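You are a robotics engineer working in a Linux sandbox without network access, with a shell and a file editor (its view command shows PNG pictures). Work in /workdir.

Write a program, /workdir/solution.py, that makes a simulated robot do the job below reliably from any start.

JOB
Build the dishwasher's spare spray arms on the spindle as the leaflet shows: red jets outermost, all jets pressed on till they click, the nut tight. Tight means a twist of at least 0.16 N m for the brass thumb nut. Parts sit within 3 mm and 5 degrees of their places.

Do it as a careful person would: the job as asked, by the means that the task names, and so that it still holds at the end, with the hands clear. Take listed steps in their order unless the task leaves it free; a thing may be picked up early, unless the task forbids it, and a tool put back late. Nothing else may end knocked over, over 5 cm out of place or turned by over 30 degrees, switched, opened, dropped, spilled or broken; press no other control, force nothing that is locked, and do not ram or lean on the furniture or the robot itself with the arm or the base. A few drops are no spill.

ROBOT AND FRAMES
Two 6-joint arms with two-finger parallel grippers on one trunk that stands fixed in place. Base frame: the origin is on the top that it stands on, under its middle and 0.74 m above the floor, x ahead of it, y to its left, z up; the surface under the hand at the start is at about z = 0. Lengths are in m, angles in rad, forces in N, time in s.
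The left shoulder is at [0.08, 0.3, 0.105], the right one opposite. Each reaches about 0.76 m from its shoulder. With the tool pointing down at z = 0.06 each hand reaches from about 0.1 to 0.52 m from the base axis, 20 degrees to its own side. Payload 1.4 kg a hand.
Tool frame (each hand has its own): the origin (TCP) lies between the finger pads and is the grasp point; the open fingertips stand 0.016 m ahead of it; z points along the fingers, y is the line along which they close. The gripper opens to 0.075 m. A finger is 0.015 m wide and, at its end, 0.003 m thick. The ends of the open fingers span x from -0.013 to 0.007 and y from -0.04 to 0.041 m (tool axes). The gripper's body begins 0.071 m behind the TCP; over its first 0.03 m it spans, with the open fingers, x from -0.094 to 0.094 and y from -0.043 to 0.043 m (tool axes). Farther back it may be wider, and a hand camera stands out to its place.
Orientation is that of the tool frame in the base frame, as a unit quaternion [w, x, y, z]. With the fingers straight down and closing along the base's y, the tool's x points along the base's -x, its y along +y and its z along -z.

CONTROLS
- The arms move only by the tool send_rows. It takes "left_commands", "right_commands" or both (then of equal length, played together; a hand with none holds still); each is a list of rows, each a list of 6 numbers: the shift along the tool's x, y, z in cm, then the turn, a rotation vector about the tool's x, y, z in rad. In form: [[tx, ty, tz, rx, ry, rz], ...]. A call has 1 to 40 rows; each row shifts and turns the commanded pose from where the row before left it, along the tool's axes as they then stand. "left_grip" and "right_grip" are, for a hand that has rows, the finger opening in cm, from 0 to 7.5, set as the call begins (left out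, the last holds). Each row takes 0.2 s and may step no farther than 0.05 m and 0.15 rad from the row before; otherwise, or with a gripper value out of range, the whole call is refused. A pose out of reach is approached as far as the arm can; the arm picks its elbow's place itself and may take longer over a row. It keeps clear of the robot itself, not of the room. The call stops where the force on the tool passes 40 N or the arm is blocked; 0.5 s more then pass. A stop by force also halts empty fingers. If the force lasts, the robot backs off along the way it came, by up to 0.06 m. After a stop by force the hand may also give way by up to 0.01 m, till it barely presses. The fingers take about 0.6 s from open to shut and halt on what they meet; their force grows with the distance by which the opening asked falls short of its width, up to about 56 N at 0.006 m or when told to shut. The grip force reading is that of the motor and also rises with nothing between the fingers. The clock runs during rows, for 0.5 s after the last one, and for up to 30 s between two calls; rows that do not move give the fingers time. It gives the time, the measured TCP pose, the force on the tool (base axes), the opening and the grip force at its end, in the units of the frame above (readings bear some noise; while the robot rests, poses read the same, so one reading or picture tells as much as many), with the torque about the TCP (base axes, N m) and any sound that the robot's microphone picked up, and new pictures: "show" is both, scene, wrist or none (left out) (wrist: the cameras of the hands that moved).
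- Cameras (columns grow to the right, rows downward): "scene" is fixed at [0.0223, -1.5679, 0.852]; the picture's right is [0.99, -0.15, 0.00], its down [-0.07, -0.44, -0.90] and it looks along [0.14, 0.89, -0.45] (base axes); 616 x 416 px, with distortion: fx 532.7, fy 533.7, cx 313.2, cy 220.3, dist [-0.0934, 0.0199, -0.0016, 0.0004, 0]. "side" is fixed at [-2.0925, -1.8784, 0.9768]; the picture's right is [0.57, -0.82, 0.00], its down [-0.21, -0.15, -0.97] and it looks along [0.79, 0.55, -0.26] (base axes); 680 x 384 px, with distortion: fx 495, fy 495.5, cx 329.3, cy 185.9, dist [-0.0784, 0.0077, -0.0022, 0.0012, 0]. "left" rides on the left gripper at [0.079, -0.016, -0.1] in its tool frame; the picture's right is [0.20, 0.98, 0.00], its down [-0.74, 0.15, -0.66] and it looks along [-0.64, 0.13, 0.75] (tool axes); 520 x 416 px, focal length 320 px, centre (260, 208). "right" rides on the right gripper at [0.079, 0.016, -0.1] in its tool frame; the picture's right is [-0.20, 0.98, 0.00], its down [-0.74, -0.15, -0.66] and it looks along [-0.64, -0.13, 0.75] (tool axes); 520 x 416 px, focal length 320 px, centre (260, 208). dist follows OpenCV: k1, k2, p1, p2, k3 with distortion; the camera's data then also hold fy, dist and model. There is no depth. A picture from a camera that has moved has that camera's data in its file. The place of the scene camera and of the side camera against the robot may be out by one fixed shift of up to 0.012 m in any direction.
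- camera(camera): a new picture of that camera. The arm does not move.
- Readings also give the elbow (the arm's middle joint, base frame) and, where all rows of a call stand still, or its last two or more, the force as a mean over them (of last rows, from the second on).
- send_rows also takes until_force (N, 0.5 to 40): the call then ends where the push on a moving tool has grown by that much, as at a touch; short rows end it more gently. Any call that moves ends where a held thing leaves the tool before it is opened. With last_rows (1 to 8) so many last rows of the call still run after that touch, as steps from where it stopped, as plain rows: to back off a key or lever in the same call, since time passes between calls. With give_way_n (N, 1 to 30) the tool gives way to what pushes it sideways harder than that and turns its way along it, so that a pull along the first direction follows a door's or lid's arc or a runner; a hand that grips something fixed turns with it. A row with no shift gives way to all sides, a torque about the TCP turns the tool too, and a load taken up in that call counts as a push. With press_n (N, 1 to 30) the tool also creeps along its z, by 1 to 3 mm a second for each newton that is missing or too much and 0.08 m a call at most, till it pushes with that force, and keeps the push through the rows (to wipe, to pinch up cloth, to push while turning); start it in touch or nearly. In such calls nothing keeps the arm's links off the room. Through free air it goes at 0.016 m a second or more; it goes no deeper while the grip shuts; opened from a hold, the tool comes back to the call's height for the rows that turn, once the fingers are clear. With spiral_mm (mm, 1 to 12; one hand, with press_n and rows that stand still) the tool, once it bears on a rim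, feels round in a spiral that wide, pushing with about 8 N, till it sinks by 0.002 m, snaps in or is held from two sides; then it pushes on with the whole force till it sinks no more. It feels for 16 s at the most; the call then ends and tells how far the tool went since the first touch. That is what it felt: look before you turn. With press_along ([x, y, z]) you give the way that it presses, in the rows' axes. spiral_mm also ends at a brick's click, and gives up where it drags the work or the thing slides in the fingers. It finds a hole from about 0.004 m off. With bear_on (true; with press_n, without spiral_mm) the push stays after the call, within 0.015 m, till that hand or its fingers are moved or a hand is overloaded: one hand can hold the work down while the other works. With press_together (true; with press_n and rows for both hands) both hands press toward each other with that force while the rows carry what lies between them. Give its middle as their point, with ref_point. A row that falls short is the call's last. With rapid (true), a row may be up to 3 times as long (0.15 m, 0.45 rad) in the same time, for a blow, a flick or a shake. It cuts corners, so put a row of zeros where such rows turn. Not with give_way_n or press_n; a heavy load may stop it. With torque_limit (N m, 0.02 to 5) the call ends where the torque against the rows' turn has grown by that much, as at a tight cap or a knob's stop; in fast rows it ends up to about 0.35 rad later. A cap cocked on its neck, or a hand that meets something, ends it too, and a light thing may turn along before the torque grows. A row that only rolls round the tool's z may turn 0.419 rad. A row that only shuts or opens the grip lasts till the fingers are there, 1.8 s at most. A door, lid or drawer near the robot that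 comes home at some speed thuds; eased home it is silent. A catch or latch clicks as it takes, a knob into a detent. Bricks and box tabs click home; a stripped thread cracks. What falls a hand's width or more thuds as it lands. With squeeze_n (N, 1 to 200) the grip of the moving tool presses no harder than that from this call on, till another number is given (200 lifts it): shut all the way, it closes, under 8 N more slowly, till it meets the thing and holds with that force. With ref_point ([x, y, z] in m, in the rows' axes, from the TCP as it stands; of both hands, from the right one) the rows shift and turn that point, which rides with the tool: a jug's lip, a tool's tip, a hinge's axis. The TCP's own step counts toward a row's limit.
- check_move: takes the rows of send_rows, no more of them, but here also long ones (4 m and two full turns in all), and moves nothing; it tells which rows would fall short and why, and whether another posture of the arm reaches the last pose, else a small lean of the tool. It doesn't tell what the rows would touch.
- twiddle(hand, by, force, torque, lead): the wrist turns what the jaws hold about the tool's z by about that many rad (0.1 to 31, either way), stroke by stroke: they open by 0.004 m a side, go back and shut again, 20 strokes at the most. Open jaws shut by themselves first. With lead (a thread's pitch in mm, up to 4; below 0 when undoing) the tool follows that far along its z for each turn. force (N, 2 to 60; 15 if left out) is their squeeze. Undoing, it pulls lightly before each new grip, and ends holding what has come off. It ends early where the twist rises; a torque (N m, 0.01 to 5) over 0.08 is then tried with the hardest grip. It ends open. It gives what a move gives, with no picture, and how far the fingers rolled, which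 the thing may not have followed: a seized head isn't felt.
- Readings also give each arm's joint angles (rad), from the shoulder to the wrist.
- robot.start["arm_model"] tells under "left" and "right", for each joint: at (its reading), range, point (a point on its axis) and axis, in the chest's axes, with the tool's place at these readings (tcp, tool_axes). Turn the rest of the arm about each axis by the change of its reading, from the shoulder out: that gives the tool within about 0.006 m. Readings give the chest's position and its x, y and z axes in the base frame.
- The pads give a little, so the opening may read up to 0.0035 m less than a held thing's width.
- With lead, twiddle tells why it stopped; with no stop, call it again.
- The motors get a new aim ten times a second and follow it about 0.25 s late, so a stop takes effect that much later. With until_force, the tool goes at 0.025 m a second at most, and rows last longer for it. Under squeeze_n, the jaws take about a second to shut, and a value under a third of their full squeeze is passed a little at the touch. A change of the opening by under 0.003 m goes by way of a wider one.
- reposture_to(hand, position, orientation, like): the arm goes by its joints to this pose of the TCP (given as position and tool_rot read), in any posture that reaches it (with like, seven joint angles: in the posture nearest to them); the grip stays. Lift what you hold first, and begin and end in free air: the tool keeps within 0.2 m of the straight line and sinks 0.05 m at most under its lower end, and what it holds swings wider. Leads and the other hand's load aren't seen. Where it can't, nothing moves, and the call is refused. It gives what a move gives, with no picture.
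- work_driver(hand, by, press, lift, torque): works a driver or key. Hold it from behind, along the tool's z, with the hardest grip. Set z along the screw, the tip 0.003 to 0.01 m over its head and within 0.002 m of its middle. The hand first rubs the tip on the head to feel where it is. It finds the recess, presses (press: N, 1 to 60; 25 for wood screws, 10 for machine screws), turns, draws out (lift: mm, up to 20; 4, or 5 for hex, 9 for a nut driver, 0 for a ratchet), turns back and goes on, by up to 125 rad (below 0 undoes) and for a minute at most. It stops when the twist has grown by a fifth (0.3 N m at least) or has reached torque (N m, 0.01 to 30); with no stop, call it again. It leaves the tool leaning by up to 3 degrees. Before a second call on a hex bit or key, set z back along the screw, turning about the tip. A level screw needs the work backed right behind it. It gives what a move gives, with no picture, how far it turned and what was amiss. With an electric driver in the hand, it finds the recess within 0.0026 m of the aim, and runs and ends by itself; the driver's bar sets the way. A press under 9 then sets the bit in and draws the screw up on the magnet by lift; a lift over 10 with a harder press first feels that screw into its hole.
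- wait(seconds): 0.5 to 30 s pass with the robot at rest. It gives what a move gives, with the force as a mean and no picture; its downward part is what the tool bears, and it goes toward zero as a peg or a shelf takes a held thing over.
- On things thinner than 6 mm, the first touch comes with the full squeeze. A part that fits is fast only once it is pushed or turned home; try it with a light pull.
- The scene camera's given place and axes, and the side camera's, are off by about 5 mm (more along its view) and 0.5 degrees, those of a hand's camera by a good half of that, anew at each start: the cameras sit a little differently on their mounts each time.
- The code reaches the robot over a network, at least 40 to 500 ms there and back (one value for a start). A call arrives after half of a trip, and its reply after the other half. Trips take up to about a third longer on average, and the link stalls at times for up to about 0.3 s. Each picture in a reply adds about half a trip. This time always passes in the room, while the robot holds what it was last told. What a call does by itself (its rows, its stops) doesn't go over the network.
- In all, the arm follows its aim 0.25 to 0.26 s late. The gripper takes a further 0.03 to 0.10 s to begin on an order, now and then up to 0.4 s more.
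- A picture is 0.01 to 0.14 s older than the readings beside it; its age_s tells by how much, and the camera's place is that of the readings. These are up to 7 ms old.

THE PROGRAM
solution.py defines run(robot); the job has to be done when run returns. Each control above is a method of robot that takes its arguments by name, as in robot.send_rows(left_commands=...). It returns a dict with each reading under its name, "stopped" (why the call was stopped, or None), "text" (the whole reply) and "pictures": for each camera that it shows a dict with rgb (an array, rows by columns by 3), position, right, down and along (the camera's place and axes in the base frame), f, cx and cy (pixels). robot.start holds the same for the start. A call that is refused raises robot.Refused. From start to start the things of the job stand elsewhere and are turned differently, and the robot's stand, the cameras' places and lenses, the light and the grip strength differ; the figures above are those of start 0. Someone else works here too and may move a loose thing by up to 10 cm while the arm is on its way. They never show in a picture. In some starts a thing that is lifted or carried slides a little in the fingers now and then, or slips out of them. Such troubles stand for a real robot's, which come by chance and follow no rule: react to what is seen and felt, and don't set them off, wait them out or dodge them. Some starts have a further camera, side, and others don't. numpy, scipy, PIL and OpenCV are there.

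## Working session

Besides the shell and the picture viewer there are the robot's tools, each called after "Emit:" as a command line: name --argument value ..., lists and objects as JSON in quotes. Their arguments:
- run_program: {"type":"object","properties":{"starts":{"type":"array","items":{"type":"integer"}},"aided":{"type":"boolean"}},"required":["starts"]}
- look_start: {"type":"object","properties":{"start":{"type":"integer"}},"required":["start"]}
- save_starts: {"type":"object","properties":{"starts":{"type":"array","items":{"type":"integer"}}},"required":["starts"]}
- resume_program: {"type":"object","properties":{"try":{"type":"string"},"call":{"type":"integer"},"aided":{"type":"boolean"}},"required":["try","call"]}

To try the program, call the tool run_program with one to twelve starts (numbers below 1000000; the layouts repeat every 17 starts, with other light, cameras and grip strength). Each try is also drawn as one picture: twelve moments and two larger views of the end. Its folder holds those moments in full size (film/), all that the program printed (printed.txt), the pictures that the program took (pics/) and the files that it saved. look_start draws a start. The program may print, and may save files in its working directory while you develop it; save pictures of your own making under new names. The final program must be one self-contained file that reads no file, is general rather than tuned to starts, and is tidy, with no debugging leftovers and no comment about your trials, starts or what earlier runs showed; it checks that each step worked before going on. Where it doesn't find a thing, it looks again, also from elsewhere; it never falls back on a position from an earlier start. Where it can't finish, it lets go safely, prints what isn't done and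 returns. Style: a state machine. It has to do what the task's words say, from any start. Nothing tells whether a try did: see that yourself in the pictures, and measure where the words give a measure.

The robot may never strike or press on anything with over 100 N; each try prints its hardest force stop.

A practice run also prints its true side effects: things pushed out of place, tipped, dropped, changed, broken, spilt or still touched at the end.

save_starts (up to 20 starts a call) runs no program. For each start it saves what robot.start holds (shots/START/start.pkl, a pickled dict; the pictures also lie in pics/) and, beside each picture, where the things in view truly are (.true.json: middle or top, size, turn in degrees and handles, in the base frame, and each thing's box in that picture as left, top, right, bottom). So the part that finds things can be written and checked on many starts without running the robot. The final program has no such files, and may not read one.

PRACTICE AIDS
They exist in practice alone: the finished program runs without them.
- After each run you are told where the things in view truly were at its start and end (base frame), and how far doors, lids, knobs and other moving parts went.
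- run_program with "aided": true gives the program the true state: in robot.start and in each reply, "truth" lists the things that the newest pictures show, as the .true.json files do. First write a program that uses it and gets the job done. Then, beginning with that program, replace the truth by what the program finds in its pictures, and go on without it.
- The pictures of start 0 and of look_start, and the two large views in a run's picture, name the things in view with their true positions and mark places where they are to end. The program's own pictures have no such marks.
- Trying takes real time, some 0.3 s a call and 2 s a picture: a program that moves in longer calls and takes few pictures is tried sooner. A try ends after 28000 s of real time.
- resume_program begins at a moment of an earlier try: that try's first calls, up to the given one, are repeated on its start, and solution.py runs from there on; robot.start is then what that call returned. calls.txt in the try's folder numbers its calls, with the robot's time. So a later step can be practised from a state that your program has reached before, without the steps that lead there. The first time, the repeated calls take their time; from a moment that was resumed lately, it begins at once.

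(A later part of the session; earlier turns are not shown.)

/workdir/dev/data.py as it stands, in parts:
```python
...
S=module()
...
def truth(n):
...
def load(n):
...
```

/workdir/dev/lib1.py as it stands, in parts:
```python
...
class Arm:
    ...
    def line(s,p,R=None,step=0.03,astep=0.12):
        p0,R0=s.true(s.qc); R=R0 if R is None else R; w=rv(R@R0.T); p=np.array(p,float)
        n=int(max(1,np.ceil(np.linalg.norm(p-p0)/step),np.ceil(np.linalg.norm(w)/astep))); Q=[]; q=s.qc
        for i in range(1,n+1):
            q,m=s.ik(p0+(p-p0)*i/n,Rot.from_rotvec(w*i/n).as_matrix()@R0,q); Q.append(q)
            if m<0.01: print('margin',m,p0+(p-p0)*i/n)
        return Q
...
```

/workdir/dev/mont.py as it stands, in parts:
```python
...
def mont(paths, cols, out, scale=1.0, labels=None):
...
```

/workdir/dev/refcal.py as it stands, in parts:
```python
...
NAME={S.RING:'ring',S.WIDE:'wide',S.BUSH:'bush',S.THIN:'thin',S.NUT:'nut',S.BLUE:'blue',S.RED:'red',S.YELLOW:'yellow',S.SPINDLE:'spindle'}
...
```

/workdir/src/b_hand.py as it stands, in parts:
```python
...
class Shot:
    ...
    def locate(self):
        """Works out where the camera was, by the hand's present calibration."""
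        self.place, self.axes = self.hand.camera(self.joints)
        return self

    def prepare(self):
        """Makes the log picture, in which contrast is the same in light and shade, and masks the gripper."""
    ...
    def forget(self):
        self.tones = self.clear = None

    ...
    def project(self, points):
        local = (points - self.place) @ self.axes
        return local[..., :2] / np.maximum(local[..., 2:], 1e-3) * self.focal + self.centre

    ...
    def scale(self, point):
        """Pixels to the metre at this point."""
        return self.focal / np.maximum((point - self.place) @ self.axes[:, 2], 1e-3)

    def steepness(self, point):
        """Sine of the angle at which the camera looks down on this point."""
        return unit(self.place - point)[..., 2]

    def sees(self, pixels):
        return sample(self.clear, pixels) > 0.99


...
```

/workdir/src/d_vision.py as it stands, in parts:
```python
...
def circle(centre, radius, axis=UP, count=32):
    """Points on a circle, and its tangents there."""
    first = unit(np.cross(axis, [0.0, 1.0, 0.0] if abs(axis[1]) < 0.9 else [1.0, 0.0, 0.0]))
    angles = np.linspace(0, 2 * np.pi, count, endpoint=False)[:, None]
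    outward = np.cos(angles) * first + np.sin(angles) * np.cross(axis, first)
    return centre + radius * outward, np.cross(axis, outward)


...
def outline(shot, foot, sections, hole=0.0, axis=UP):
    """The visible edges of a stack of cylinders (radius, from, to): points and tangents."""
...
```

```bash
cd /workdir; cat dev/refcal.py; cat dev/ev_round.py dev/ev_round2.py; cat /tmp/a.py; cat dev/lib2.py; cat dev/mont.py
```

```text
"""reference calibrations from the true jet places"""
import sys; sys.path.insert(0,'dev')
from data import *
from scipy.optimize import least_squares
NAME={S.RING:'ring',S.WIDE:'wide',S.BUSH:'bush',S.THIN:'thin',S.NUT:'nut',S.BLUE:'blue',S.RED:'red',S.YELLOW:'yellow',S.SPINDLE:'spindle'}
if __name__=='__main__':
  TIP={(d[0],d[1]):d[3] for d in pickle.load(open('dev/tips.pkl','rb'))}; out={}; OLD=pickle.load(open('dev/ref.pkl','rb'))
  for n in range(17):
    H,shots=load(n); T=[t for t in truth(n) if t[0] in('blue','red','yellow') and t[3]==0]; P=np.array([t[1] for t in T])
    for side,h in H.items():
        h.error=OLD[n,side]
        for rep in (1,):
            Q=[];UV=[];NM=[]
            for s in shots:
                if s.hand is h:
                    for k,u,c in S.find_jets(s.prepare()): Q.append(s.joints);UV.append(u);NM.append([NAME[k]!=t[0] for t in T])
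                    s.forget()
            Q,UV,NM=map(np.array,(Q,UV,NM))
            def proj(x,PP):
                p,R=h.camera(Q,x); X=np.einsum('nkj,nji->nki',PP-p[:,None],R); return X[...,:2]/X[...,2:]*319.7+[259.5,207.5]
            def tip(x):
                c,R=h.camera_in_tool(x); X=(S.FINGERTIPS-c)@R; return (X[:,:2]/X[:,2:]*319.7+[259.5,207.5]-TIP[n,side]).ravel()
            x=h.error.copy()
            for gate in (20,8,4):
                D=np.linalg.norm(proj(x,P[None])-UV[:,None],axis=2)+1e3*NM; J=D.argmin(1); ok=D.min(1)<gate
                r=least_squares(lambda x:np.r_[(proj(x,P[J][:,None])[:,0]-UV)[ok].ravel(),tip(x),(h.pose(h.chain.home+h.bending(h.chain.home),x)[0]-h.chain.tcp)/.003,x/S.ERROR_SPREAD*.5],x,loss='soft_l1',f_scale=gate/8,max_nfev=20,x_scale=S.ERROR_SPREAD); x=r.x
            h.error=x
        if n%6==0: print(n,side[0],ok.sum(),len(ok),np.median(np.abs(r.fun[:-25])).round(2),'tip',np.abs(tip(x)).max().round(1),'off',np.degrees(x[:6]).round(1),'base',(x[12:15]*1e3).round(),np.degrees(x[15:18]).round(1),'home',(1000*(h.pose(h.chain.home)[0]-h.chain.tcp)).round())
        out[n,side]=x
  pickle.dump(out,open('dev/ref.pkl','wb'))
import sys,time; sys.path.insert(0,'dev')
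from refcal import *
REF=pickle.load(open('dev/ref.pkl','rb')); K=[S.RING,S.WIDE,S.BUSH,S.THIN,S.NUT,S.SPINDLE]; R=[]; t0=time.time()
for n in map(int,sys.argv[2:]):
    H,shots=load(n); T={t[0]:t for t in truth(n)}
    for side,h in H.items(): h.error=REF[n,side]
    for i,s in enumerate(shots):
        s.prepare(); found=set()
        for k,top,sc in S.round_candidates(s,K):
            t2,q=S.trace_part(s,k,top,0.003); tt=T[NAME[k]][1]; good=np.linalg.norm(s.project(t2)-s.project(tt))<5
            if q==0: continue
            if good: found.add(k)
            col,spread=S.top_colour(s,k,t2); other=[m for m in T if np.linalg.norm(s.project(t2)-s.project(T[m][1]))<8]
            R.append(dict(n=n,i=i,k=NAME[k],good=good,sc=sc,q=q,col=col,spread=spread,err=s.project(t2)-s.project(tt),dz=np.linalg.norm(t2-s.place)/np.linalg.norm(top-s.place)-1,other=other,u=s.project(t2),steep=s.steepness(t2),scale=s.scale(t2),pos=t2-T['spindle'][1]))
        for k in K:
            tt=T[NAME[k]][1]
            if k not in found and s.sees(s.project(S.circle(tt,k.radius)[0])).all() and s.steepness(tt)>.55 and s.scale(tt)>800: R.append(dict(n=n,i=i,k=NAME[k],good=None,u=s.project(tt)))
        s.forget()
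pickle.dump(R,open(sys.argv[1],'wb')); print(time.time()-t0)
import pickle,numpy as np
np.set_printoptions(precision=2,suppress=True,linewidth=220)
R=pickle.load(open('/tmp/r1.pkl','rb'))+pickle.load(open('/tmp/r2.pkl','rb'))
pc=lambda a,p=(1,10,50,90,99): np.percentile(a,p)
if __name__=='__main__':
  for k in ('ring','wide','bush','thin','nut','spindle'):
    g=[r for r in R if r['k']==k and r['good']]; b=[r for r in R if r['k']==k and r['good'] is not None and not r['good']]; m=[r for r in R if r['k']==k and r['good'] is None]
    print(k,len(g),'bad',len(b),'missed',len(m))
    for nm,L in(('good',g),('bad ',b)):
        print('  ',nm,'sc',pc([r['sc'] for r in L]),'q',pc([r['q'] for r in L]),'lum',pc([r['col'].mean() for r in L]).round(),'spread',pc([r['spread'] for r in L]),'dz',pc([r['dz'] for r in L]))
    print('   err',pc([np.linalg.norm(r['err']) for r in g]),'r/g',pc([r['col'][0]/r['col'][1] for r in g]),'b/g',pc([r['col'][2]/r['col'][1] for r in g]))
import sys; sys.path.insert(0,'dev')
from data import *
from scipy.optimize import least_squares
def tips(h,shots):
    m=np.percentile([s.rgb[110:240].mean(2) for s in shots],70,axis=0).astype(np.float32); out=[]
    for y in (-.039,.039):
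        X=(np.array([0.003,y,.016])-h.mount[0])@h.mount[1]; u=X[:2]/X[2]*319.7+[259.5,207.5-110]; x0,y0=int(u[0])-32,max(0,int(u[1])-28)
        w=cv2.resize(m[y0:y0+64,x0:x0+64],None,fx=4,fy=4,interpolation=cv2.INTER_CUBIC); dark=np.percentile(w,4)
        lo=w<(dark+np.percentile(w[:128],30))/2
        n,lab,st,_=cv2.connectedComponentsWithStats(cv2.morphologyEx(lo.astype(np.uint8),cv2.MORPH_OPEN,np.ones((5,5)))); k=1+st[1:,4].argmax(); top=st[k,1]
        yy,xx=np.nonzero(lab[top:top+12]==k); out.append([x0+(xx.mean()+.5)/4-.5,110+y0+(top+yy.mean()+.5)/4-.5])
    return np.array(out)
D=[]
for n in range(17):
    H,shots=load(n)
    for side,h in H.items(): D.append((n,side,h.mount,tips(h,[s for s in shots if s.hand is h])))
pickle.dump(D,open('dev/tips.pkl','wb'))
def pr(p,mt,d=np.zeros(3)):
    X=(np.array([[p[0],-p[1],p[2]],[p[0],p[1],p[2]]])-mt[0]-d)@mt[1]; return X[:,:2]/X[:,2:]*319.7+[259.5,207.5]
r=least_squares(lambda p:np.ravel([pr([p[0],.039,p[1]],d[2])-d[3] for d in D]),[0,.016]); print(r.x*1000); p=[r.x[0],.039,r.x[1]]
E=[]
for d in D:
    r=least_squares(lambda x:(pr(p,d[2],x)-d[3]).ravel(),np.zeros(3)); E.append(np.r_[r.x*1000,1000*r.x@d[2][1],np.linalg.norm(r.fun)]); print(d[0],d[1][0],E[-1])
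print(np.std(E,0),np.mean(E,0))
import numpy as np, pickle, time
from scipy.spatial.transform import Rotation as Rot
def q2R(q): return Rot.from_quat([q[1],q[2],q[3],q[0]]).as_matrix()
def R2q(R):
    q=Rot.from_matrix(R).as_quat(); return [float(q[3]),float(q[0]),float(q[1]),float(q[2])]
DOWN=np.diag([-1.,1.,-1.])
def Rz(a): return Rot.from_rotvec([0,0,a]).as_matrix()
def Ry(a): return Rot.from_rotvec([0,a,0]).as_matrix()
def Rx(a): return Rot.from_rotvec([a,0,0]).as_matrix()
def rv(R): return Rot.from_matrix(R).as_rotvec()
LOG=[]
class Hand:
    def __init__(s,robot,side):
        s.r=robot; s.side=side; s.upd(robot.start); s.cp=s.p.copy(); s.cR=s.R.copy()
    def upd(s,d):
        s.d=d; s.p=np.array(d[s.side+'_position']); s.R=q2R(d[s.side+'_tool_rot']); s.q=np.array(d[s.side+'_joint angles'])
        s.F=np.array(d[s.side+'_contact_force']); s.w=d[s.side+'_width']
    def rows(s,p,R,step=0.04,astep=0.12):
        n=int(max(1,np.ceil(np.linalg.norm(p-s.cp)/step),np.ceil(np.linalg.norm(rv(s.cR.T@R))/astep)))
        w=rv(s.cR.T@R)/n; dp=(p-s.cp)/n; out=[]; Rc=s.cR.copy()
        for i in range(n):
            out.append([float(x) for x in list(100*Rc.T@dp)+list(w)]); Rc=Rc@Rot.from_rotvec(w).as_matrix()
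        return out
    def go(s,p,R=None,grip=None,step=0.04,hold=0,tag='',**kw):
        p=np.array(p,float); R=s.cR if R is None else R
        rows=s.rows(p,R,step)+[[0]*6]*hold
        a={s.side+'_commands':rows}
        if grip is not None: a[s.side+'_grip']=grip
        d=s.r.send_rows(**a,**kw); s.upd(d); s.cp=p; s.cR=R
        print(f"{tag} {s.side} t={d['clock']} cmd {np.round(p,4)} err mm {np.round(1000*(s.p-p),1)} rot deg {np.round(np.degrees(rv(s.R@R.T)),2)} F {s.F} T {d[s.side+'_wrist_torque']} w {s.w} stop {d['stopped']} q {s.q}")
        LOG.append((tag,s.side,p,R,d))
        return d
def dump(name='log.pkl'): pickle.dump(LOG,open(name,'wb'))
class Kin:
    def __init__(s,model,chest):
        idx=[0,1,3,4,5,6]; s.idx=idx
        s.q0=np.array(model['at'])[idx]; s.lim=np.array(model['range'])[idx]
        s.pt=np.array(model['point'])[idx]+chest; s.ax=np.array(model['axis'],float)[idx]; s.ax/=np.linalg.norm(s.ax,axis=1)[:,None]
        s.p0=np.array(model['tcp'])+chest; U,_,V=np.linalg.svd(np.array(model['tool_axes']).T); s.R0=U@V
    def fk(s,q,jac=False):
        R=np.eye(3); t=np.zeros(3); A=[];P=[]
        Rs=Rot.from_rotvec(s.ax*(q-s.q0)[:,None]).as_matrix()
        for i in range(6):
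            A.append(R@s.ax[i]); P.append(R@s.pt[i]+t)
            t=t+R@(s.pt[i]-Rs[i]@s.pt[i]); R=R@Rs[i]
        p=R@s.p0+t; Rt=R@s.R0
        if not jac: return p,Rt
        A=np.array(A);P=np.array(P)
        return p,Rt,np.vstack([np.cross(A,p-P).T,A.T]),P
    def ik(s,p,R,q=None):
        q=s.q0.copy() if q is None else q.copy()
        for it in range(60):
            pp,RR,J,_=s.fk(q,True); e=np.r_[p-pp,0.3*rv(R@RR.T)]; J=J*np.array([1,1,1,.3,.3,.3])[:,None]
            if np.linalg.norm(e)<1e-5: break
            dq=J.T@np.linalg.solve(J@J.T+1e-5*np.eye(6),e); dq*=min(1,0.4/np.abs(dq).max()); q+=dq
        m=np.minimum(q-s.lim[:,0],s.lim[:,1]-q).min()
        return q,(m if np.linalg.norm(e)<1e-3 else -1)
def kin(start,side): return Kin(start['arm_model'][side],np.array(start['chest position']))
def repo(s,p,R,tag=''):
    p=np.array(p,float)
    try: d=s.r.reposture_to(hand=s.side,position=[float(x) for x in p],orientation=R2q(R))
    except s.r.Refused as e:
        print('refused',p,e); return None
    s.upd(d); s.cp=p; s.cR=R
    print(f"{tag} repo {s.side} t={d['clock']} cmd {np.round(p,4)} err mm {np.round(1000*(s.p-p),1)} rot deg {np.round(np.degrees(rv(s.R@R.T)),2)} F {s.F} stop {d['stopped']} q {s.q}")
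    LOG.append((tag,s.side,p,R,d)); return d
Hand.repo=repo
def cam(s,tag=''):
    d=s.r.camera(camera=s.side); LOG.append((tag,s.side,s.cp,s.cR,d)); return d
Hand.cam=cam
def camtool(start,side):
    pic=start['pictures'][side]; R=q2R(start[side+'_tool_rot']); p=np.array(start[side+'_position'])
    Rc=np.array([pic['right'],pic['down'],pic['along']]).T
    return R.T@(np.array(pic["position"])-p), R.T@Rc
def aim(start,side,target,dist,elev,az,pix=(260,90)):
    """tool pose so that target is seen at pixel pix from dist, elevation elev (rad), tool heading az"""
    c,Rc=camtool(start,side); ray=Rc@np.array([(pix[0]-260)/320,(pix[1]-208)/320,1.]); ray/=np.linalg.norm(ray)
    a0=np.arctan2(-ray[0],ray[2]); tilt=(np.pi/2-elev)-a0
    R=Rz(az)@Ry(-tilt)@DOWN
    return np.array(target)-R@(c+dist*ray),R

CAL={(9, 'left'):np.array([-0.002261, 0.013811, -0.002902, -0.018125, -0.00994, 0.011523, -0.000836, -1e-06, -0.002231, -0.006722, -0.000633, -0.0007, -0.00376, 0.000864, -0.003281, 0.007221, -0.017815, 0.002265, 0.004673, 0.000623, 0.000109, 0.000996, 0.001913, 0.001118]),(9, 'right'):np.array([-0.005801, -0.00676, -0.004965, -0.049242, -0.018266, -0.0834, 0.00483, 0.000206, -0.002931, 0.006065, -0.00165, -0.002237, -0.013612, 0.002787, -0.001141, -0.016741, -0.003616, -0.005798, 0.003276, -0.000578, 0.000277, 0.001074, 0.002537, 0.00112]),(16, 'left'):np.array([0.002314, 0.005083, -0.019466, 0.150887, 0.027035, -0.020496, 0.003169, -0.001608, -0.003702, -0.012772, -0.002591, -0.001335, 0.03168, -0.006874, -0.016533, 0.014168, -0.005027, -0.002316, 0.003775, 0.001959, 0.000663, 0.001112, 0.001635, -0.000144]),(16, 'right'):np.array([0.001853, 0.013205, 0.001388, -0.004296, 0.012258, -0.009114, 0.002436, -0.000989, -0.003804, -0.000525, 0.000988, 0.001184, 0.000436, 0.001924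, -0.00254, -0.004136, -0.015442, 0.001851, 0.003556, 0.000443, 0.00045, 0.000158, 0.001495, 0.001109]),(4, 'left'):np.array([-0.00135, 0.019803, -0.008226, 0.039158, -0.008879, 0.014012, 0.006859, 0.000474, -0.010411, 0.000524, -0.000221, -0.000781, 0.008312, 0.000434, -0.006996, 0.003347, -0.017608, 0.001352, 0.002193, 0.00215, 0.001301, 0.001921, 0.00152, 0.000996]),(4, 'right'):np.array([-0.002374, 0.025154, 0.007224, 0.035106, -0.000866, -0.022096, 0.005526, -0.000644, -0.004108, -0.007578, 0.002118, 0.001869, 0.010737, 0.00211, -0.00398, -0.009438, -0.033818, -0.002393, 0.001628, -0.000123, 0.000186, 0.00065, 0.003086, 0.001567])}

np.set_printoptions(precision=4,suppress=True,linewidth=220)
B=np.array([6,18,-10,16,11,11])*1e-3
DITH=[2.2,-2.2,2.2,-1.9,1.6,-1.4,1.2,-1,.8,-.6,.4,0,0]
def ori(h,t): return Rz(h)@Ry(-t)@DOWN
class Arm:
    def __init__(s,robot,side,no,st=None):
        s.r=robot; s.side=side; st=st or robot.start; s.K=kin(st,side); s.x=CAL[no,side]; s.W=Rot.from_rotvec(s.x[15:18]).as_matrix()
        s.qc=None; s.upd(robot.start); s.sync(); s.sh=s.K.pt[0]
    def sync(s): s.cp=s.rp.copy(); s.cR=s.rR.copy(); s.qc=s.q.copy()
    def upd(s,d):
        k=s.side+'_'; s.d=d; s.rp=np.array(d[k+'position']); s.rR=q2R(d[k+'tool_rot'])
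        s.q=s.K.ik(s.rp,s.rR,np.array(d[k+'joint angles'])[s.K.idx])[0]; s.F=np.array(d[k+'contact_force']); s.T=np.array(d[k+'wrist_torque']); s.w=d[k+'width']
        s.p,s.R=s.true(s.q-(0 if s.qc is None else s.x[18:]*np.tanh((s.qc-s.q)/0.005)))
    def true(s,q):
        p,R=s.K.fk(q+s.x[:6]); return s.W@(p-s.K.pt[0])+s.K.pt[0]+s.x[12:15],s.W@R
    def ik(s,p,R,q=None):
        q=s.qc if q is None else q
        q,m=s.K.ik(s.W.T@(np.array(p)-s.x[12:15]-s.K.pt[0])+s.K.pt[0],s.W.T@R,q+s.x[:6]); q=q-s.x[:6]
        return q,(min(np.minimum(q-s.K.lim[:,0],s.K.lim[:,1]-q)) if m!=-1 else -1)
    def az(s,p): return np.arctan2(p[1]-s.sh[1],p[0]-s.sh[0])
    def send(s,Q,grip=None,tag='',**kw):
        Q0=list(Q); Q=[]; ql=s.qc
        for q in Q0:
            (p0,R0),(p1,R1)=s.K.fk(ql),s.K.fk(q); n=int(max(1,np.ceil(np.linalg.norm(p1-p0)/0.045),np.ceil(np.linalg.norm(rv(R0.T@R1))/0.145)))
            Q+=[ql+(q-ql)*i/n for i in range(1,n+1)]; ql=q
        while Q:
            rows=[]; cp,cR=s.cp,s.cR
            for q in Q[:40]:
                q=np.clip(q,s.K.lim[:,0]+.003,s.K.lim[:,1]-.003); p,R=s.K.fk(q); rows.append([float(v) for v in np.r_[100*cR.T@(p-cp),rv(cR.T@R)]]); cp,cR=p,R
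            a={s.side+'_commands':rows}; Q=Q[40:]
            if grip is not None: a[s.side+'_grip']=float(grip)
            d=s.r.send_rows(**a,**kw); s.cp,s.cR,s.qc=cp,cR,q; s.upd(d)
            odd=d['stopped'] or 'commanded pose is now' in d['text'] or any('reach' in k for k in d)
            if odd: s.sync(); Q=[]
        s.note(tag,d); return d
    def note(s,tag,d):
        keep=[k for k in d if not any(k.endswith(e) for e in ('position','tool_rot','contact_force','wrist_torque','_width','gripper_force','angles','elbow','clock','text','pictures','axes','stopped','taken','truth','z of','pan, tilt','mean force'))]
        if tag:
            print(f"{tag} {s.side[0]} t={d['clock']} p {1000*s.p} lag {np.round(1000*(s.qc-s.q))} F {s.F} T {s.T} w {s.w} stop {d['stopped']}",{k:d[k] for k in keep} or '')
        LOG.append((tag,s.side,s.cp,s.cR,d))
    def line(s,p,R=None,step=0.03,astep=0.12):
        p0,R0=s.true(s.qc); R=R0 if R is None else R; w=rv(R@R0.T); p=np.array(p,float)
        n=int(max(1,np.ceil(np.linalg.norm(p-p0)/step),np.ceil(np.linalg.norm(w)/astep))); Q=[]; q=s.qc
        for i in range(1,n+1):
            q,m=s.ik(p0+(p-p0)*i/n,Rot.from_rotvec(w*i/n).as_matrix()@R0,q); Q.append(q)
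            if m<0.01: print('margin',m,p0+(p-p0)*i/n)
        return Q
    def go(s,p,R=None,dith=False,step=0.03,**kw):
        Q=s.line(p,R,step)
        if dith: Q+=[Q[-1]+a*B for a in DITH]
        return s.send(Q,**kw)
    def slide(s,p,R=None,step=0.002,amp=1.0,**kw):
        Q=s.line(p,R,step); Q=[q+amp*B*(-1)**i for i,q in enumerate(Q)]+[Q[-1]+a*B*(-1)**len(Q) for a in (.9*amp,-.8*amp,.5*amp,0)]
        return s.send(Q,**kw)
    def grip(s,g,n=4,**kw): return s.send([s.qc]*n,grip=g,**kw)
    def cam(s,tag=''):
        d=s.r.camera(camera=s.side); LOG.append((tag,s.side,s.cp,s.cR,d)); return d
    def look(s,target,dist,elev,az,pix=(260,90)):
        p,R=aim(s.r.start,s.side,target,dist,elev,az,pix); return s.go(p,R)

ST={'arm_model': {'left': {'at': [0.00925, 0.43912, 0.0, 1.32087, 1.38946, 1.55998, 0.01274], 'range': [[-2.58309, 3.01942], [-1.53589, 2.05949], [0.0, 0.0], [0.03491, 3.05433], [-1.53589, 1.53589], [0.03491, 3.10669], [-2.05949, 2.05949]], 'point': [[0.06, 0.3, -0.0409], [0.08, 0.2998, 0.0], [0.08, 0.2998, 0.0], [0.1922, 0.2987, 0.239], [0.4441, 0.2964, 0.2518], [0.4831, 0.2961, 0.1775], [0.4433, 0.2961, 0.1425]], 'axis': [[0.0, 0.0, -1.0], [0.0093, 1.0, 0.0], [0.0, 0.0, 0.0], [0.0093, 1.0, 0.0], [0.0093, 1.0, 0.0], [0.9999, -0.0093, -0.0079], [0.008, 0.0108, 0.9999]], 'slides': [False, False, False, False, False, False, False], 'tcp': [0.3982, 0.2945, 0.0119], 'tool_axes': [[-1.0, -0.0035, 0.008], [-0.0036, 0.9999, -0.0108], [-0.008, -0.0108, -0.9999]]}, 'right': {'at': [0.00838, 0.4482, 0.0, 1.28334, 1.42489, 1.5619, 0.01414], 'range': [[-2.58309, 3.01942], [-1.53589, 2.05949], [0.0, 0.0], [0.03491, 3.05433], [-1.53589, 1.53589], [0.03491, 3.10669], [-2.05949, 2.05949]], 'point': [[0.06, -0.3, -0.0409], [0.08, -0.2998, 0.0], [0.08, -0.2998, 0.0],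 [0.1944, -0.2989, 0.238], [0.4458, -0.2968, 0.258], [0.4842, -0.2965, 0.1834], [0.4442, -0.2965, 0.1487]], 'axis': [[0.0, 0.0, 1.0], [-0.0083, 1.0, 0.0], [0.0, 0.0, 0.0], [-0.0083, 1.0, 0.0], [-0.0083, 1.0, 0.0], [-0.9999, -0.0083, 0.0149], [-0.015, 0.0088, -0.9999]], 'slides': [False, False, False, False, False, False, False], 'tcp': [0.3983, -0.2951, 0.0183], 'tool_axes': [[-0.9999, 0.0058, 0.015], [0.0059, 0.9999, 0.0087], [-0.015, 0.0088, -0.9999]]}}, 'chest position': [-0.0001, -0.0, 0.1048], 'left_tool_rot': [-0.004, -0.002, 1.0, -0.005], 'right_tool_rot': [-0.008, 0.003, 1.0, 0.005], 'left_position': [0.398, 0.2948, 0.117], 'right_position': [0.3983, -0.2952, 0.123], 'pictures': {'left': {'position': [0.3211, 0.2782, 0.2179], 'right': [-0.2056, 0.9786, -0.0097], 'down': [0.743, 0.1625, 0.6493], 'along': [0.6369, 0.1262, -0.7605], 'f': 319.7, 'cx': 260.0, 'cy': 208.0, 'age_s': 0.023}, 'right': {'position': [0.3212, -0.2772, 0.2248], 'right': [0.2096, 0.9778, 0.0051], 'down': [0.7469, -0.1635, 0.6445], 'along': [0.631, -0.1312, -0.7646], 'f': 319.7, 'cx': 260.0, 'cy': 208.0, 'age_s': 0.021}}}

G=np.array([0,0,0.014])
def gpose(xy,z,h,t,clear=0.0015):
    R=ori(h,t); return np.array([xy[0],xy[1],z+clear+0.007*abs(np.sin(t))+0.002*np.cos(t)])-R@G,R
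BT=np.array([9,24,-18,14,10,10])*1e-3
def settle(s,p,R,tol=0.0006,ztol=0.0015,n=3,tag='settle',N=14,**kw):
    qd,_=s.ik(p,R); bias=getattr(s,'bias',np.zeros(6))
    for k in range(n):
        Q=s.line(*s.true(qd+bias),step=0.004 if np.linalg.norm(s.p-p)<0.04 else 0.02)[:-1]; Q+=[qd+bias]*N
        amp=np.r_[np.full(len(Q)-N,1.3),np.linspace(1.6,0.6,N)]
        s.send([q+a*BT*(-1)**i for i,(q,a) in enumerate(zip(Q,amp))]+[qd+bias]*2,**kw); e=s.p-p
        bias=bias+0.8*(qd-s.q); print('   ',np.round(1000*e,1))
        if np.hypot(*e[:2])<tol and abs(e[2])<ztol: break
    s.bias=bias; print(tag,k,'err',np.round(1000*e,1),np.round(np.degrees(rv(s.R@R.T)),1),'bias',np.round(1000*bias),'t',s.d['clock'])
Arm.settle=settle
def pick(A,xy,z,dia,h,t,clear=0.0015,sq=200):
    p,R=gpose(xy,z,h,t,clear); A.bias=np.zeros(6)
    A.go(p+[0,0,0.04],R,grip=min(7.5,100*dia+1.6)); A.settle(p+[0,0,0.006],R,tol=0.0015,ztol=0.003); A.settle(p,R,tol=0.001); A.cam('pre')
    A.grip(0,6,tag='grip',squeeze_n=sq); A.cam('grip'); off=A.R.T@(np.array([xy[0],xy[1],z])-A.p); off[1]=0; A.off=off; A.up=A.R.T@[0,0,1]
    A.go(A.p+[0,0,0.03],R,tag='lift'); print('off',off)
def held(A,P,h,t):
    R=ori(h,t); return np.array(P)-R@A.off,R
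def resync(A):
    d=A.r.reposture_to(hand=A.side,position=[float(v) for v in A.rp],orientation=R2q(A.rR)); p,R,q=A.rp,A.rR,A.q; A.upd(d); A.cp,A.cR,A.qc=p,R,q
SP=np.array([0.3887,-0.0602])
def thread(A,h,t,zseat,dia,drop=0.002):
    A.bias=np.zeros(6); p,R=held(A,[*SP,0.124],h,t); A.go([A.p[0],A.p[1],p[2]+0.005]); A.go(p+[0,0,0.005],R); A.settle(p,R); A.cam('hover')
    for z in (0.113,0.103,0.093):
        p,R=held(A,[*SP,z],h,t); A.settle(p,R,n=2,tol=0.0007,ztol=0.002); A.note('z',A.d)
    A.cam('on'); p,R=held(A,[*SP,zseat+drop],h,t); A.settle(p,R,n=2,tol=0.001,ztol=0.002); A.note('seat',A.d); A.cam('seat')
    A.grip(100*dia+1.2,tag='open'); A.go([A.p[0],A.p[1],0.14],R,tag='up'); A.cam('after')
import sys, numpy as np
from PIL import Image, ImageDraw
def mont(paths, cols, out, scale=1.0, labels=None):
    ims=[Image.open(p).convert('RGB') if isinstance(p,str) else Image.fromarray(p) for p in paths]
    ims=[i.resize((int(i.width*scale),int(i.height*scale)),Image.LANCZOS) for i in ims]
    w=max(i.width for i in ims); h=max(i.height for i in ims)
    rows=(len(ims)+cols-1)//cols
    M=Image.new('RGB',(w*cols,h*rows))
    for k,i in enumerate(ims):
        d=ImageDraw.Draw(i)
        d.text((3,3),str(labels[k]) if labels else (paths[k][-34:] if isinstance(paths[k],str) else str(k)),fill=(255,255,0))
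        M.paste(i,((k%cols)*w,(k//cols)*h))
    M.save(out)
if __name__=='__main__':
    mont(sys.argv[4:],int(sys.argv[2]),sys.argv[1],float(sys.argv[3]))
```

View /workdir/start0/pics/000_scene.png

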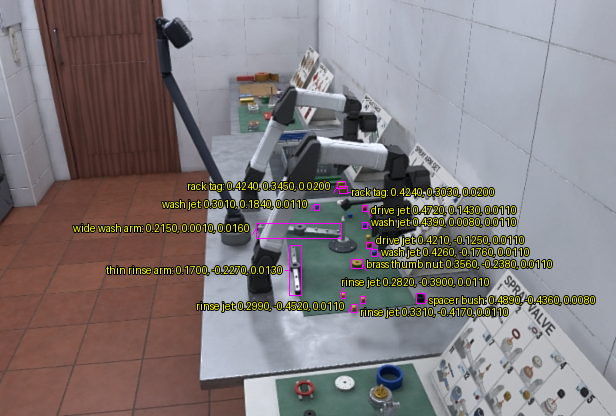

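```bash
cd /workdir; cat > /tmp/lay.py <<'E'
import sys; sys.path.insert(0,'dev')
from data import *
ims=[]
COL={'ring':(255,255,255),'wide':(200,200,200),'thin':(150,150,200),'bush':(0,0,0),'nut':(200,160,0),'blue':(0,80,255),'red':(255,0,0),'yellow':(255,255,0),'spindle':(60,60,60)}
RAD={'ring':.017,'wide':.022,'thin':.016,'bush':.013,'nut':.016,'blue':.009,'red':.009,'yellow':.007,'spindle':.045}
for n in range(17):
    im=np.full((240,400,3),(70,120,90),np.uint8); f=lambda p:(int((0.6-p[1])*310),int((0.7-p[0])*310))
    T=truth(n)
    for s in (.3,-.3):
        cv2.circle(im,f((.06,s)),int(.05*310),(30,30,30),1)
        for r in (.46,.54): cv2.circle(im,f((.06,s)),int(r*310),(90,150,110),1)
    for k,p,yaw,tilt in T:
        if k in('wide','thin'):
            L=.152 if k=='wide' else .132; d=np.array([np.cos(yaw),np.sin(yaw),0])*L; cv2.line(im,f(p-d),f(p+d),COL[k],7 if k=='wide' else 4)
        cv2.circle(im,f(p),int(RAD[k]*310+.5),COL[k],-1)
        if tilt>1: cv2.circle(im,f(p),8,(255,0,255),1)
        if k=='spindle': cv2.line(im,f(p+[.151,-.21,0]),f(p+[.151,.21,0]),(255,255,255),1)
    ims.append(im)
mont(ims,4,'/tmp/lay.png')
E
python3 /tmp/lay.py; ls runs/023_start0/pics | head -50 | tr '\n' ' '; python3 dev/mont.py /tmp/m.png 4 0.7 $(ls runs/023_start0/pics/*.png | sed -n '5,16p')
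```

```text
000_left.json 000_left.png 000_right.json 000_right.png 000_scene.json 000_scene.png 000_side.json 000_side.png 007_right.json 007_right.png 009_right.json 009_right.png 010_right.json 010_right.png 012_right.json 012_right.png 013_right.json 013_right.png 015_right.json 015_right.png 016_right.json 016_right.png 018_right.json 018_right.png 019_right.json 019_right.png 020_right.json 020_right.png 022_right.json 022_right.png 023_right.json 023_right.png 024_right.json 024_right.png 026_right.json 026_right.png 027_right.json 027_right.png 028_right.json 028_right.png 030_right.json 030_right.png 031_right.json 031_right.png 033_right.json 033_right.png 034_left.json 034_left.png 036_left.json 036_left.png 
```

View /tmp/lay.png

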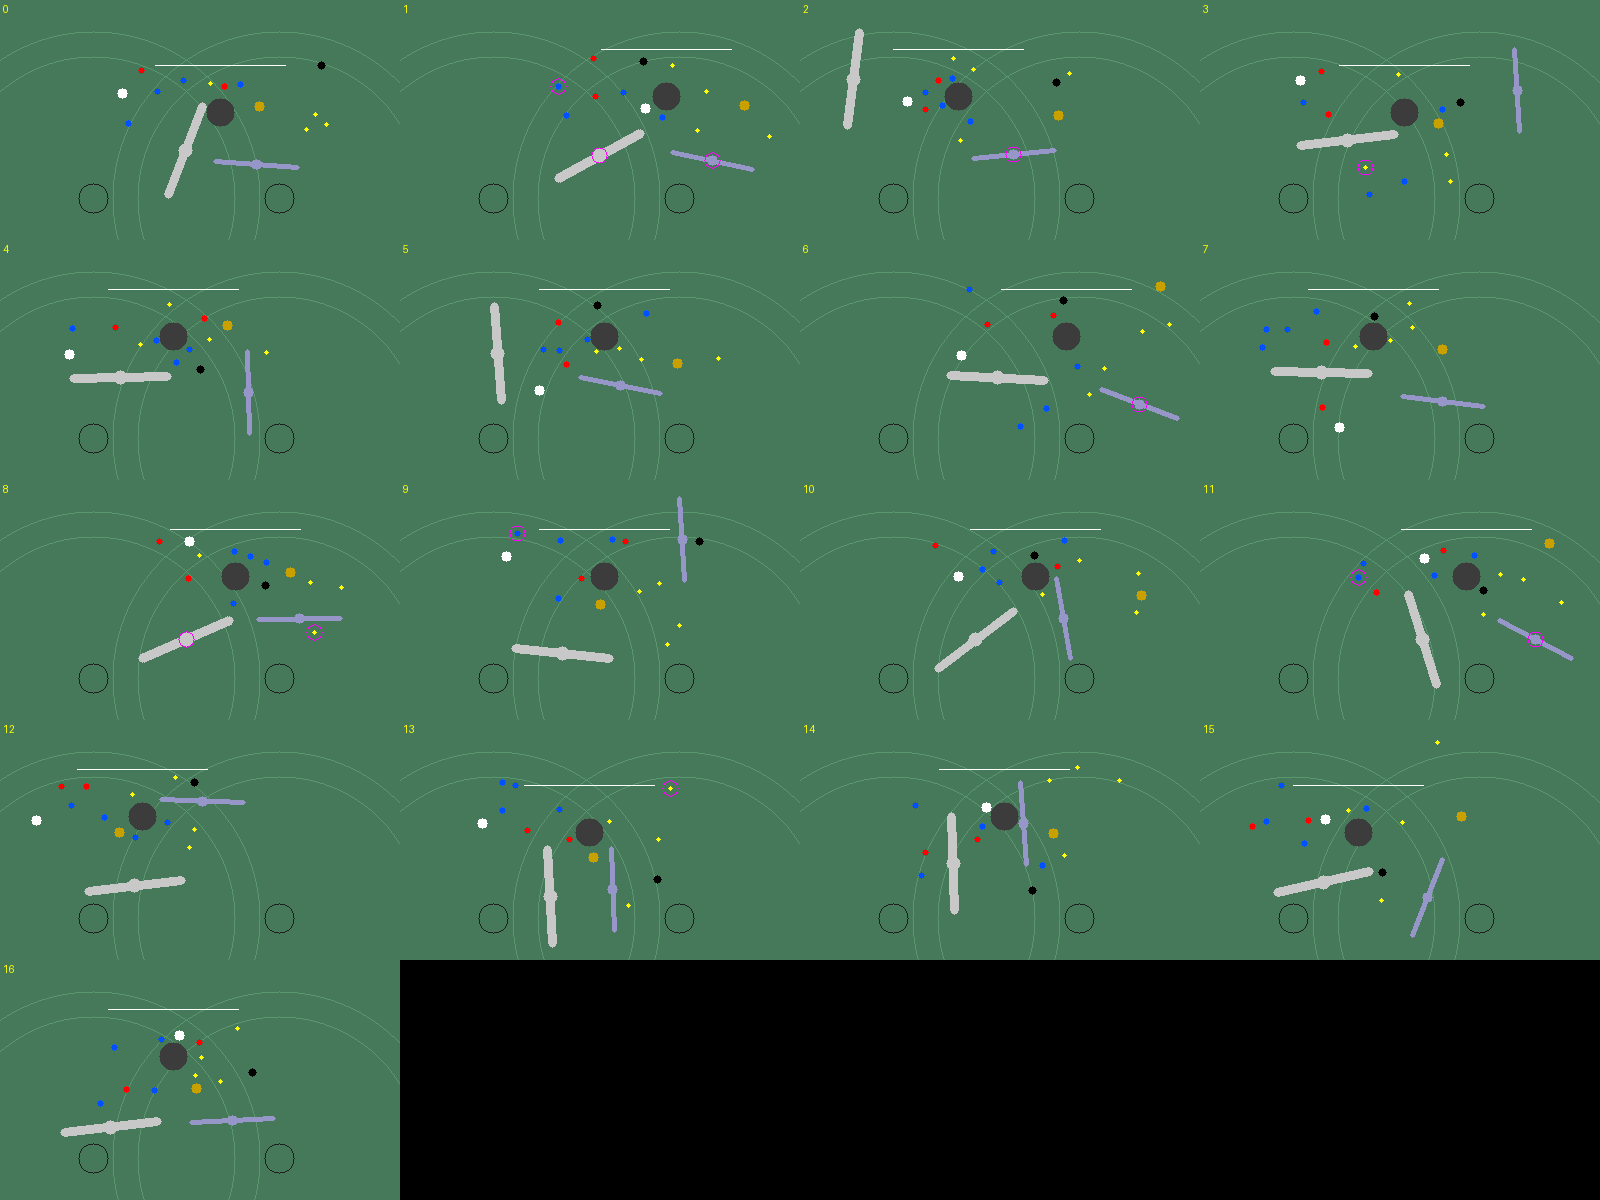

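View /tmp/m.png

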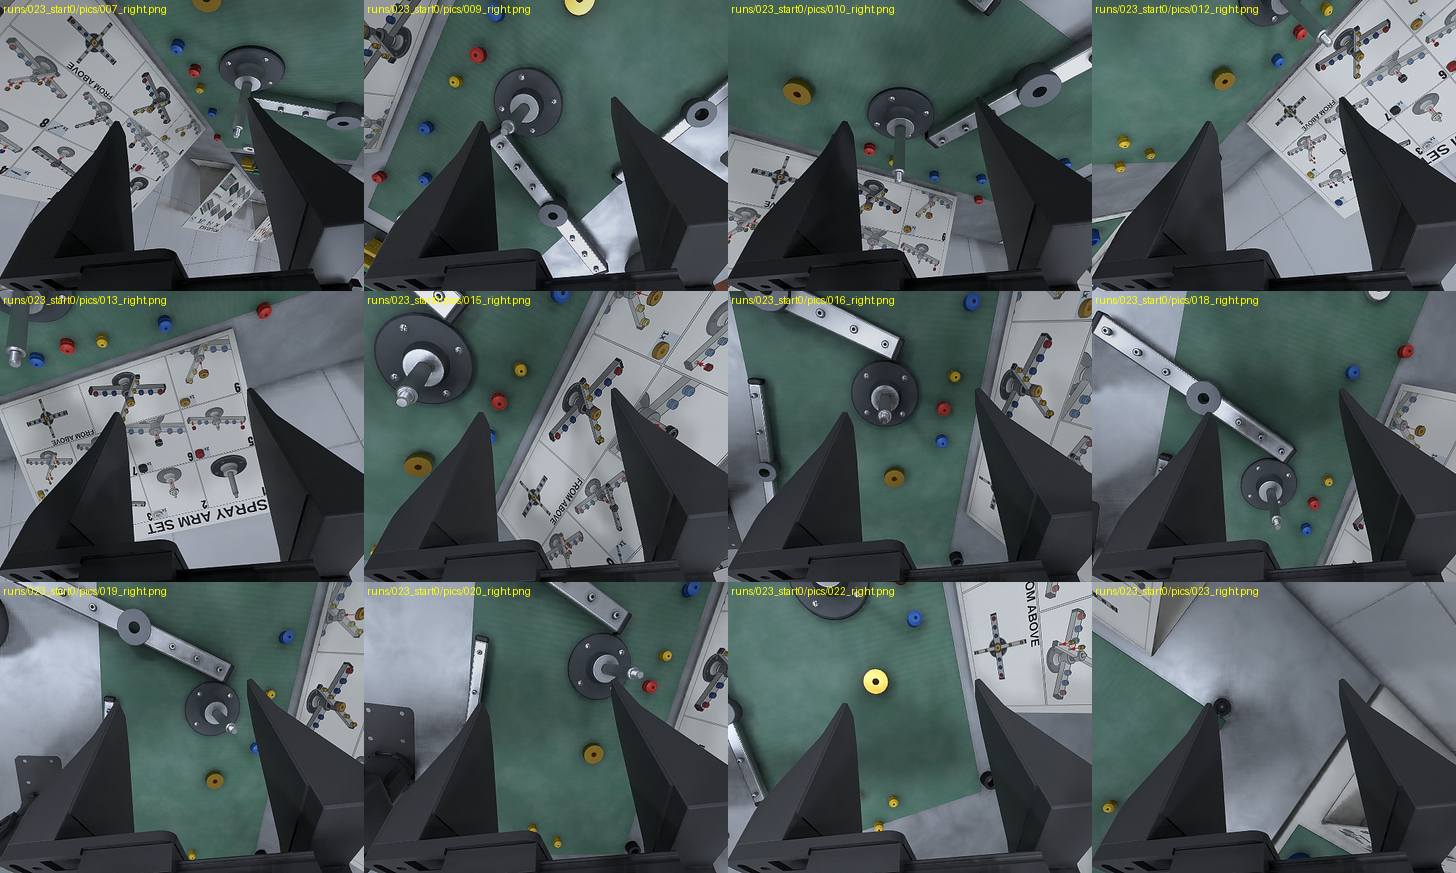

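```bash
cd /workdir; cat > /tmp/b.py <<'E'
import sys; sys.path.insert(0,'dev')
from refcal import *
REF=pickle.load(open('dev/ref.pkl','rb')); K=[S.RING,S.WIDE,S.BUSH,S.THIN,S.NUT,S.SPINDLE]; C={k:[] for k in K}
for n in (0,2,4,5,7,9,10,13,16):
    H,shots=load(n); T={t[0]:t for t in truth(n)}
    for side,h in H.items(): h.error=REF[n,side]
    for k in K:
        best=None
        for s in shots:
            s.locate(); tt=T[NAME[k]][1]; u=s.project(tt)
            if not(30<u[0]<490 and 30<u[1]<380): continue
            s.prepare()
            if s.sees(s.project(S.circle(tt,k.radius*1.3)[0])).all() and .6<s.steepness(tt)<.9 and (best is None or s.scale(tt)>best[0]): best=(s.scale(tt),s)
            s.forget()
        if best:
            s=best[1]; r=(k.radius+.008)*best[0]; u=s.project(tt); z=85/r
            M=np.array([[z,0,85-z*u[0]],[0,z,85-z*u[1]]]); im=cv2.warpAffine(s.rgb,M,(170,170),flags=cv2.INTER_CUBIC); im=(255*(im/255.)**.7).astype(np.uint8)
            pts=(S.outline(s,tt-.009*S.UP,S.SPINDLE_SECTIONS[:2]) if k is S.SPINDLE else S.outline(s,tt,[(k.radius,-k.height,0)],k.hole))[0]
            for p in s.project(pts): cv2.circle(im,tuple(((p-u)*z+85).round().astype(int).tolist()),0,(255,0,0),-1)
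            C[k].append(im)
        else: C[k].append(np.zeros((170,170,3),np.uint8))
mont(sum(C.values(),[]),9,'/tmp/m.png')
for n in range(17): print(n,[(t[0],t[1].round(3).tolist(),t[3]) for t in truth(n) if t[3]>0], (truth(n)[-1][1][:2]).round(3))
E
python3 /tmp/b.py
```

```text
0 [] [ 0.34 -0.11]
1 [('wide', [0.197, -0.044, 0.031], 2), ('thin', [0.181, -0.409, 0.023], 2), ('blue', [0.42, 0.088, 0.021], 19)] [ 0.39 -0.26]
2 [('thin', [0.201, -0.09, 0.025], 5)] [0.39 0.09]
3 [('yellow', [0.159, 0.067, 0.019], 19)] [ 0.34 -0.06]
4 [('thin', [0.209, -0.202, 0.026], 1)] [0.39 0.04]
5 [] [ 0.39 -0.06]
6 [('thin', [0.17, -0.495, 0.024], 2)] [ 0.39 -0.26]
7 [] [0.39 0.04]
8 [('wide', [0.185, 0.0, 0.031], 2), ('yellow', [0.207, -0.414, 0.019], 15)] [ 0.39 -0.16]
9 [('blue', [0.527, 0.22, 0.02], 18)] [ 0.39 -0.06]
10 [('wide', [0.185, 0.033, 0.031], 1)] [ 0.39 -0.16]
11 [('blue', [0.387, 0.088, 0.021], 18), ('wide', [0.185, -0.117, 0.031], 1), ('thin', [0.185, -0.482, 0.024], 2)] [ 0.39 -0.26]
12 [] [0.39 0.14]
13 [('yellow', [0.478, -0.274, 0.02], 20), ('wide', [0.13, 0.115, 0.031], 1), ('thin', [0.152, -0.087, 0.026], 1)] [ 0.34 -0.01]
14 [] [ 0.39 -0.06]
15 [('thin', [0.127, -0.134, 0.025], 1)] [0.34 0.09]
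16 [] [0.39 0.04]
```

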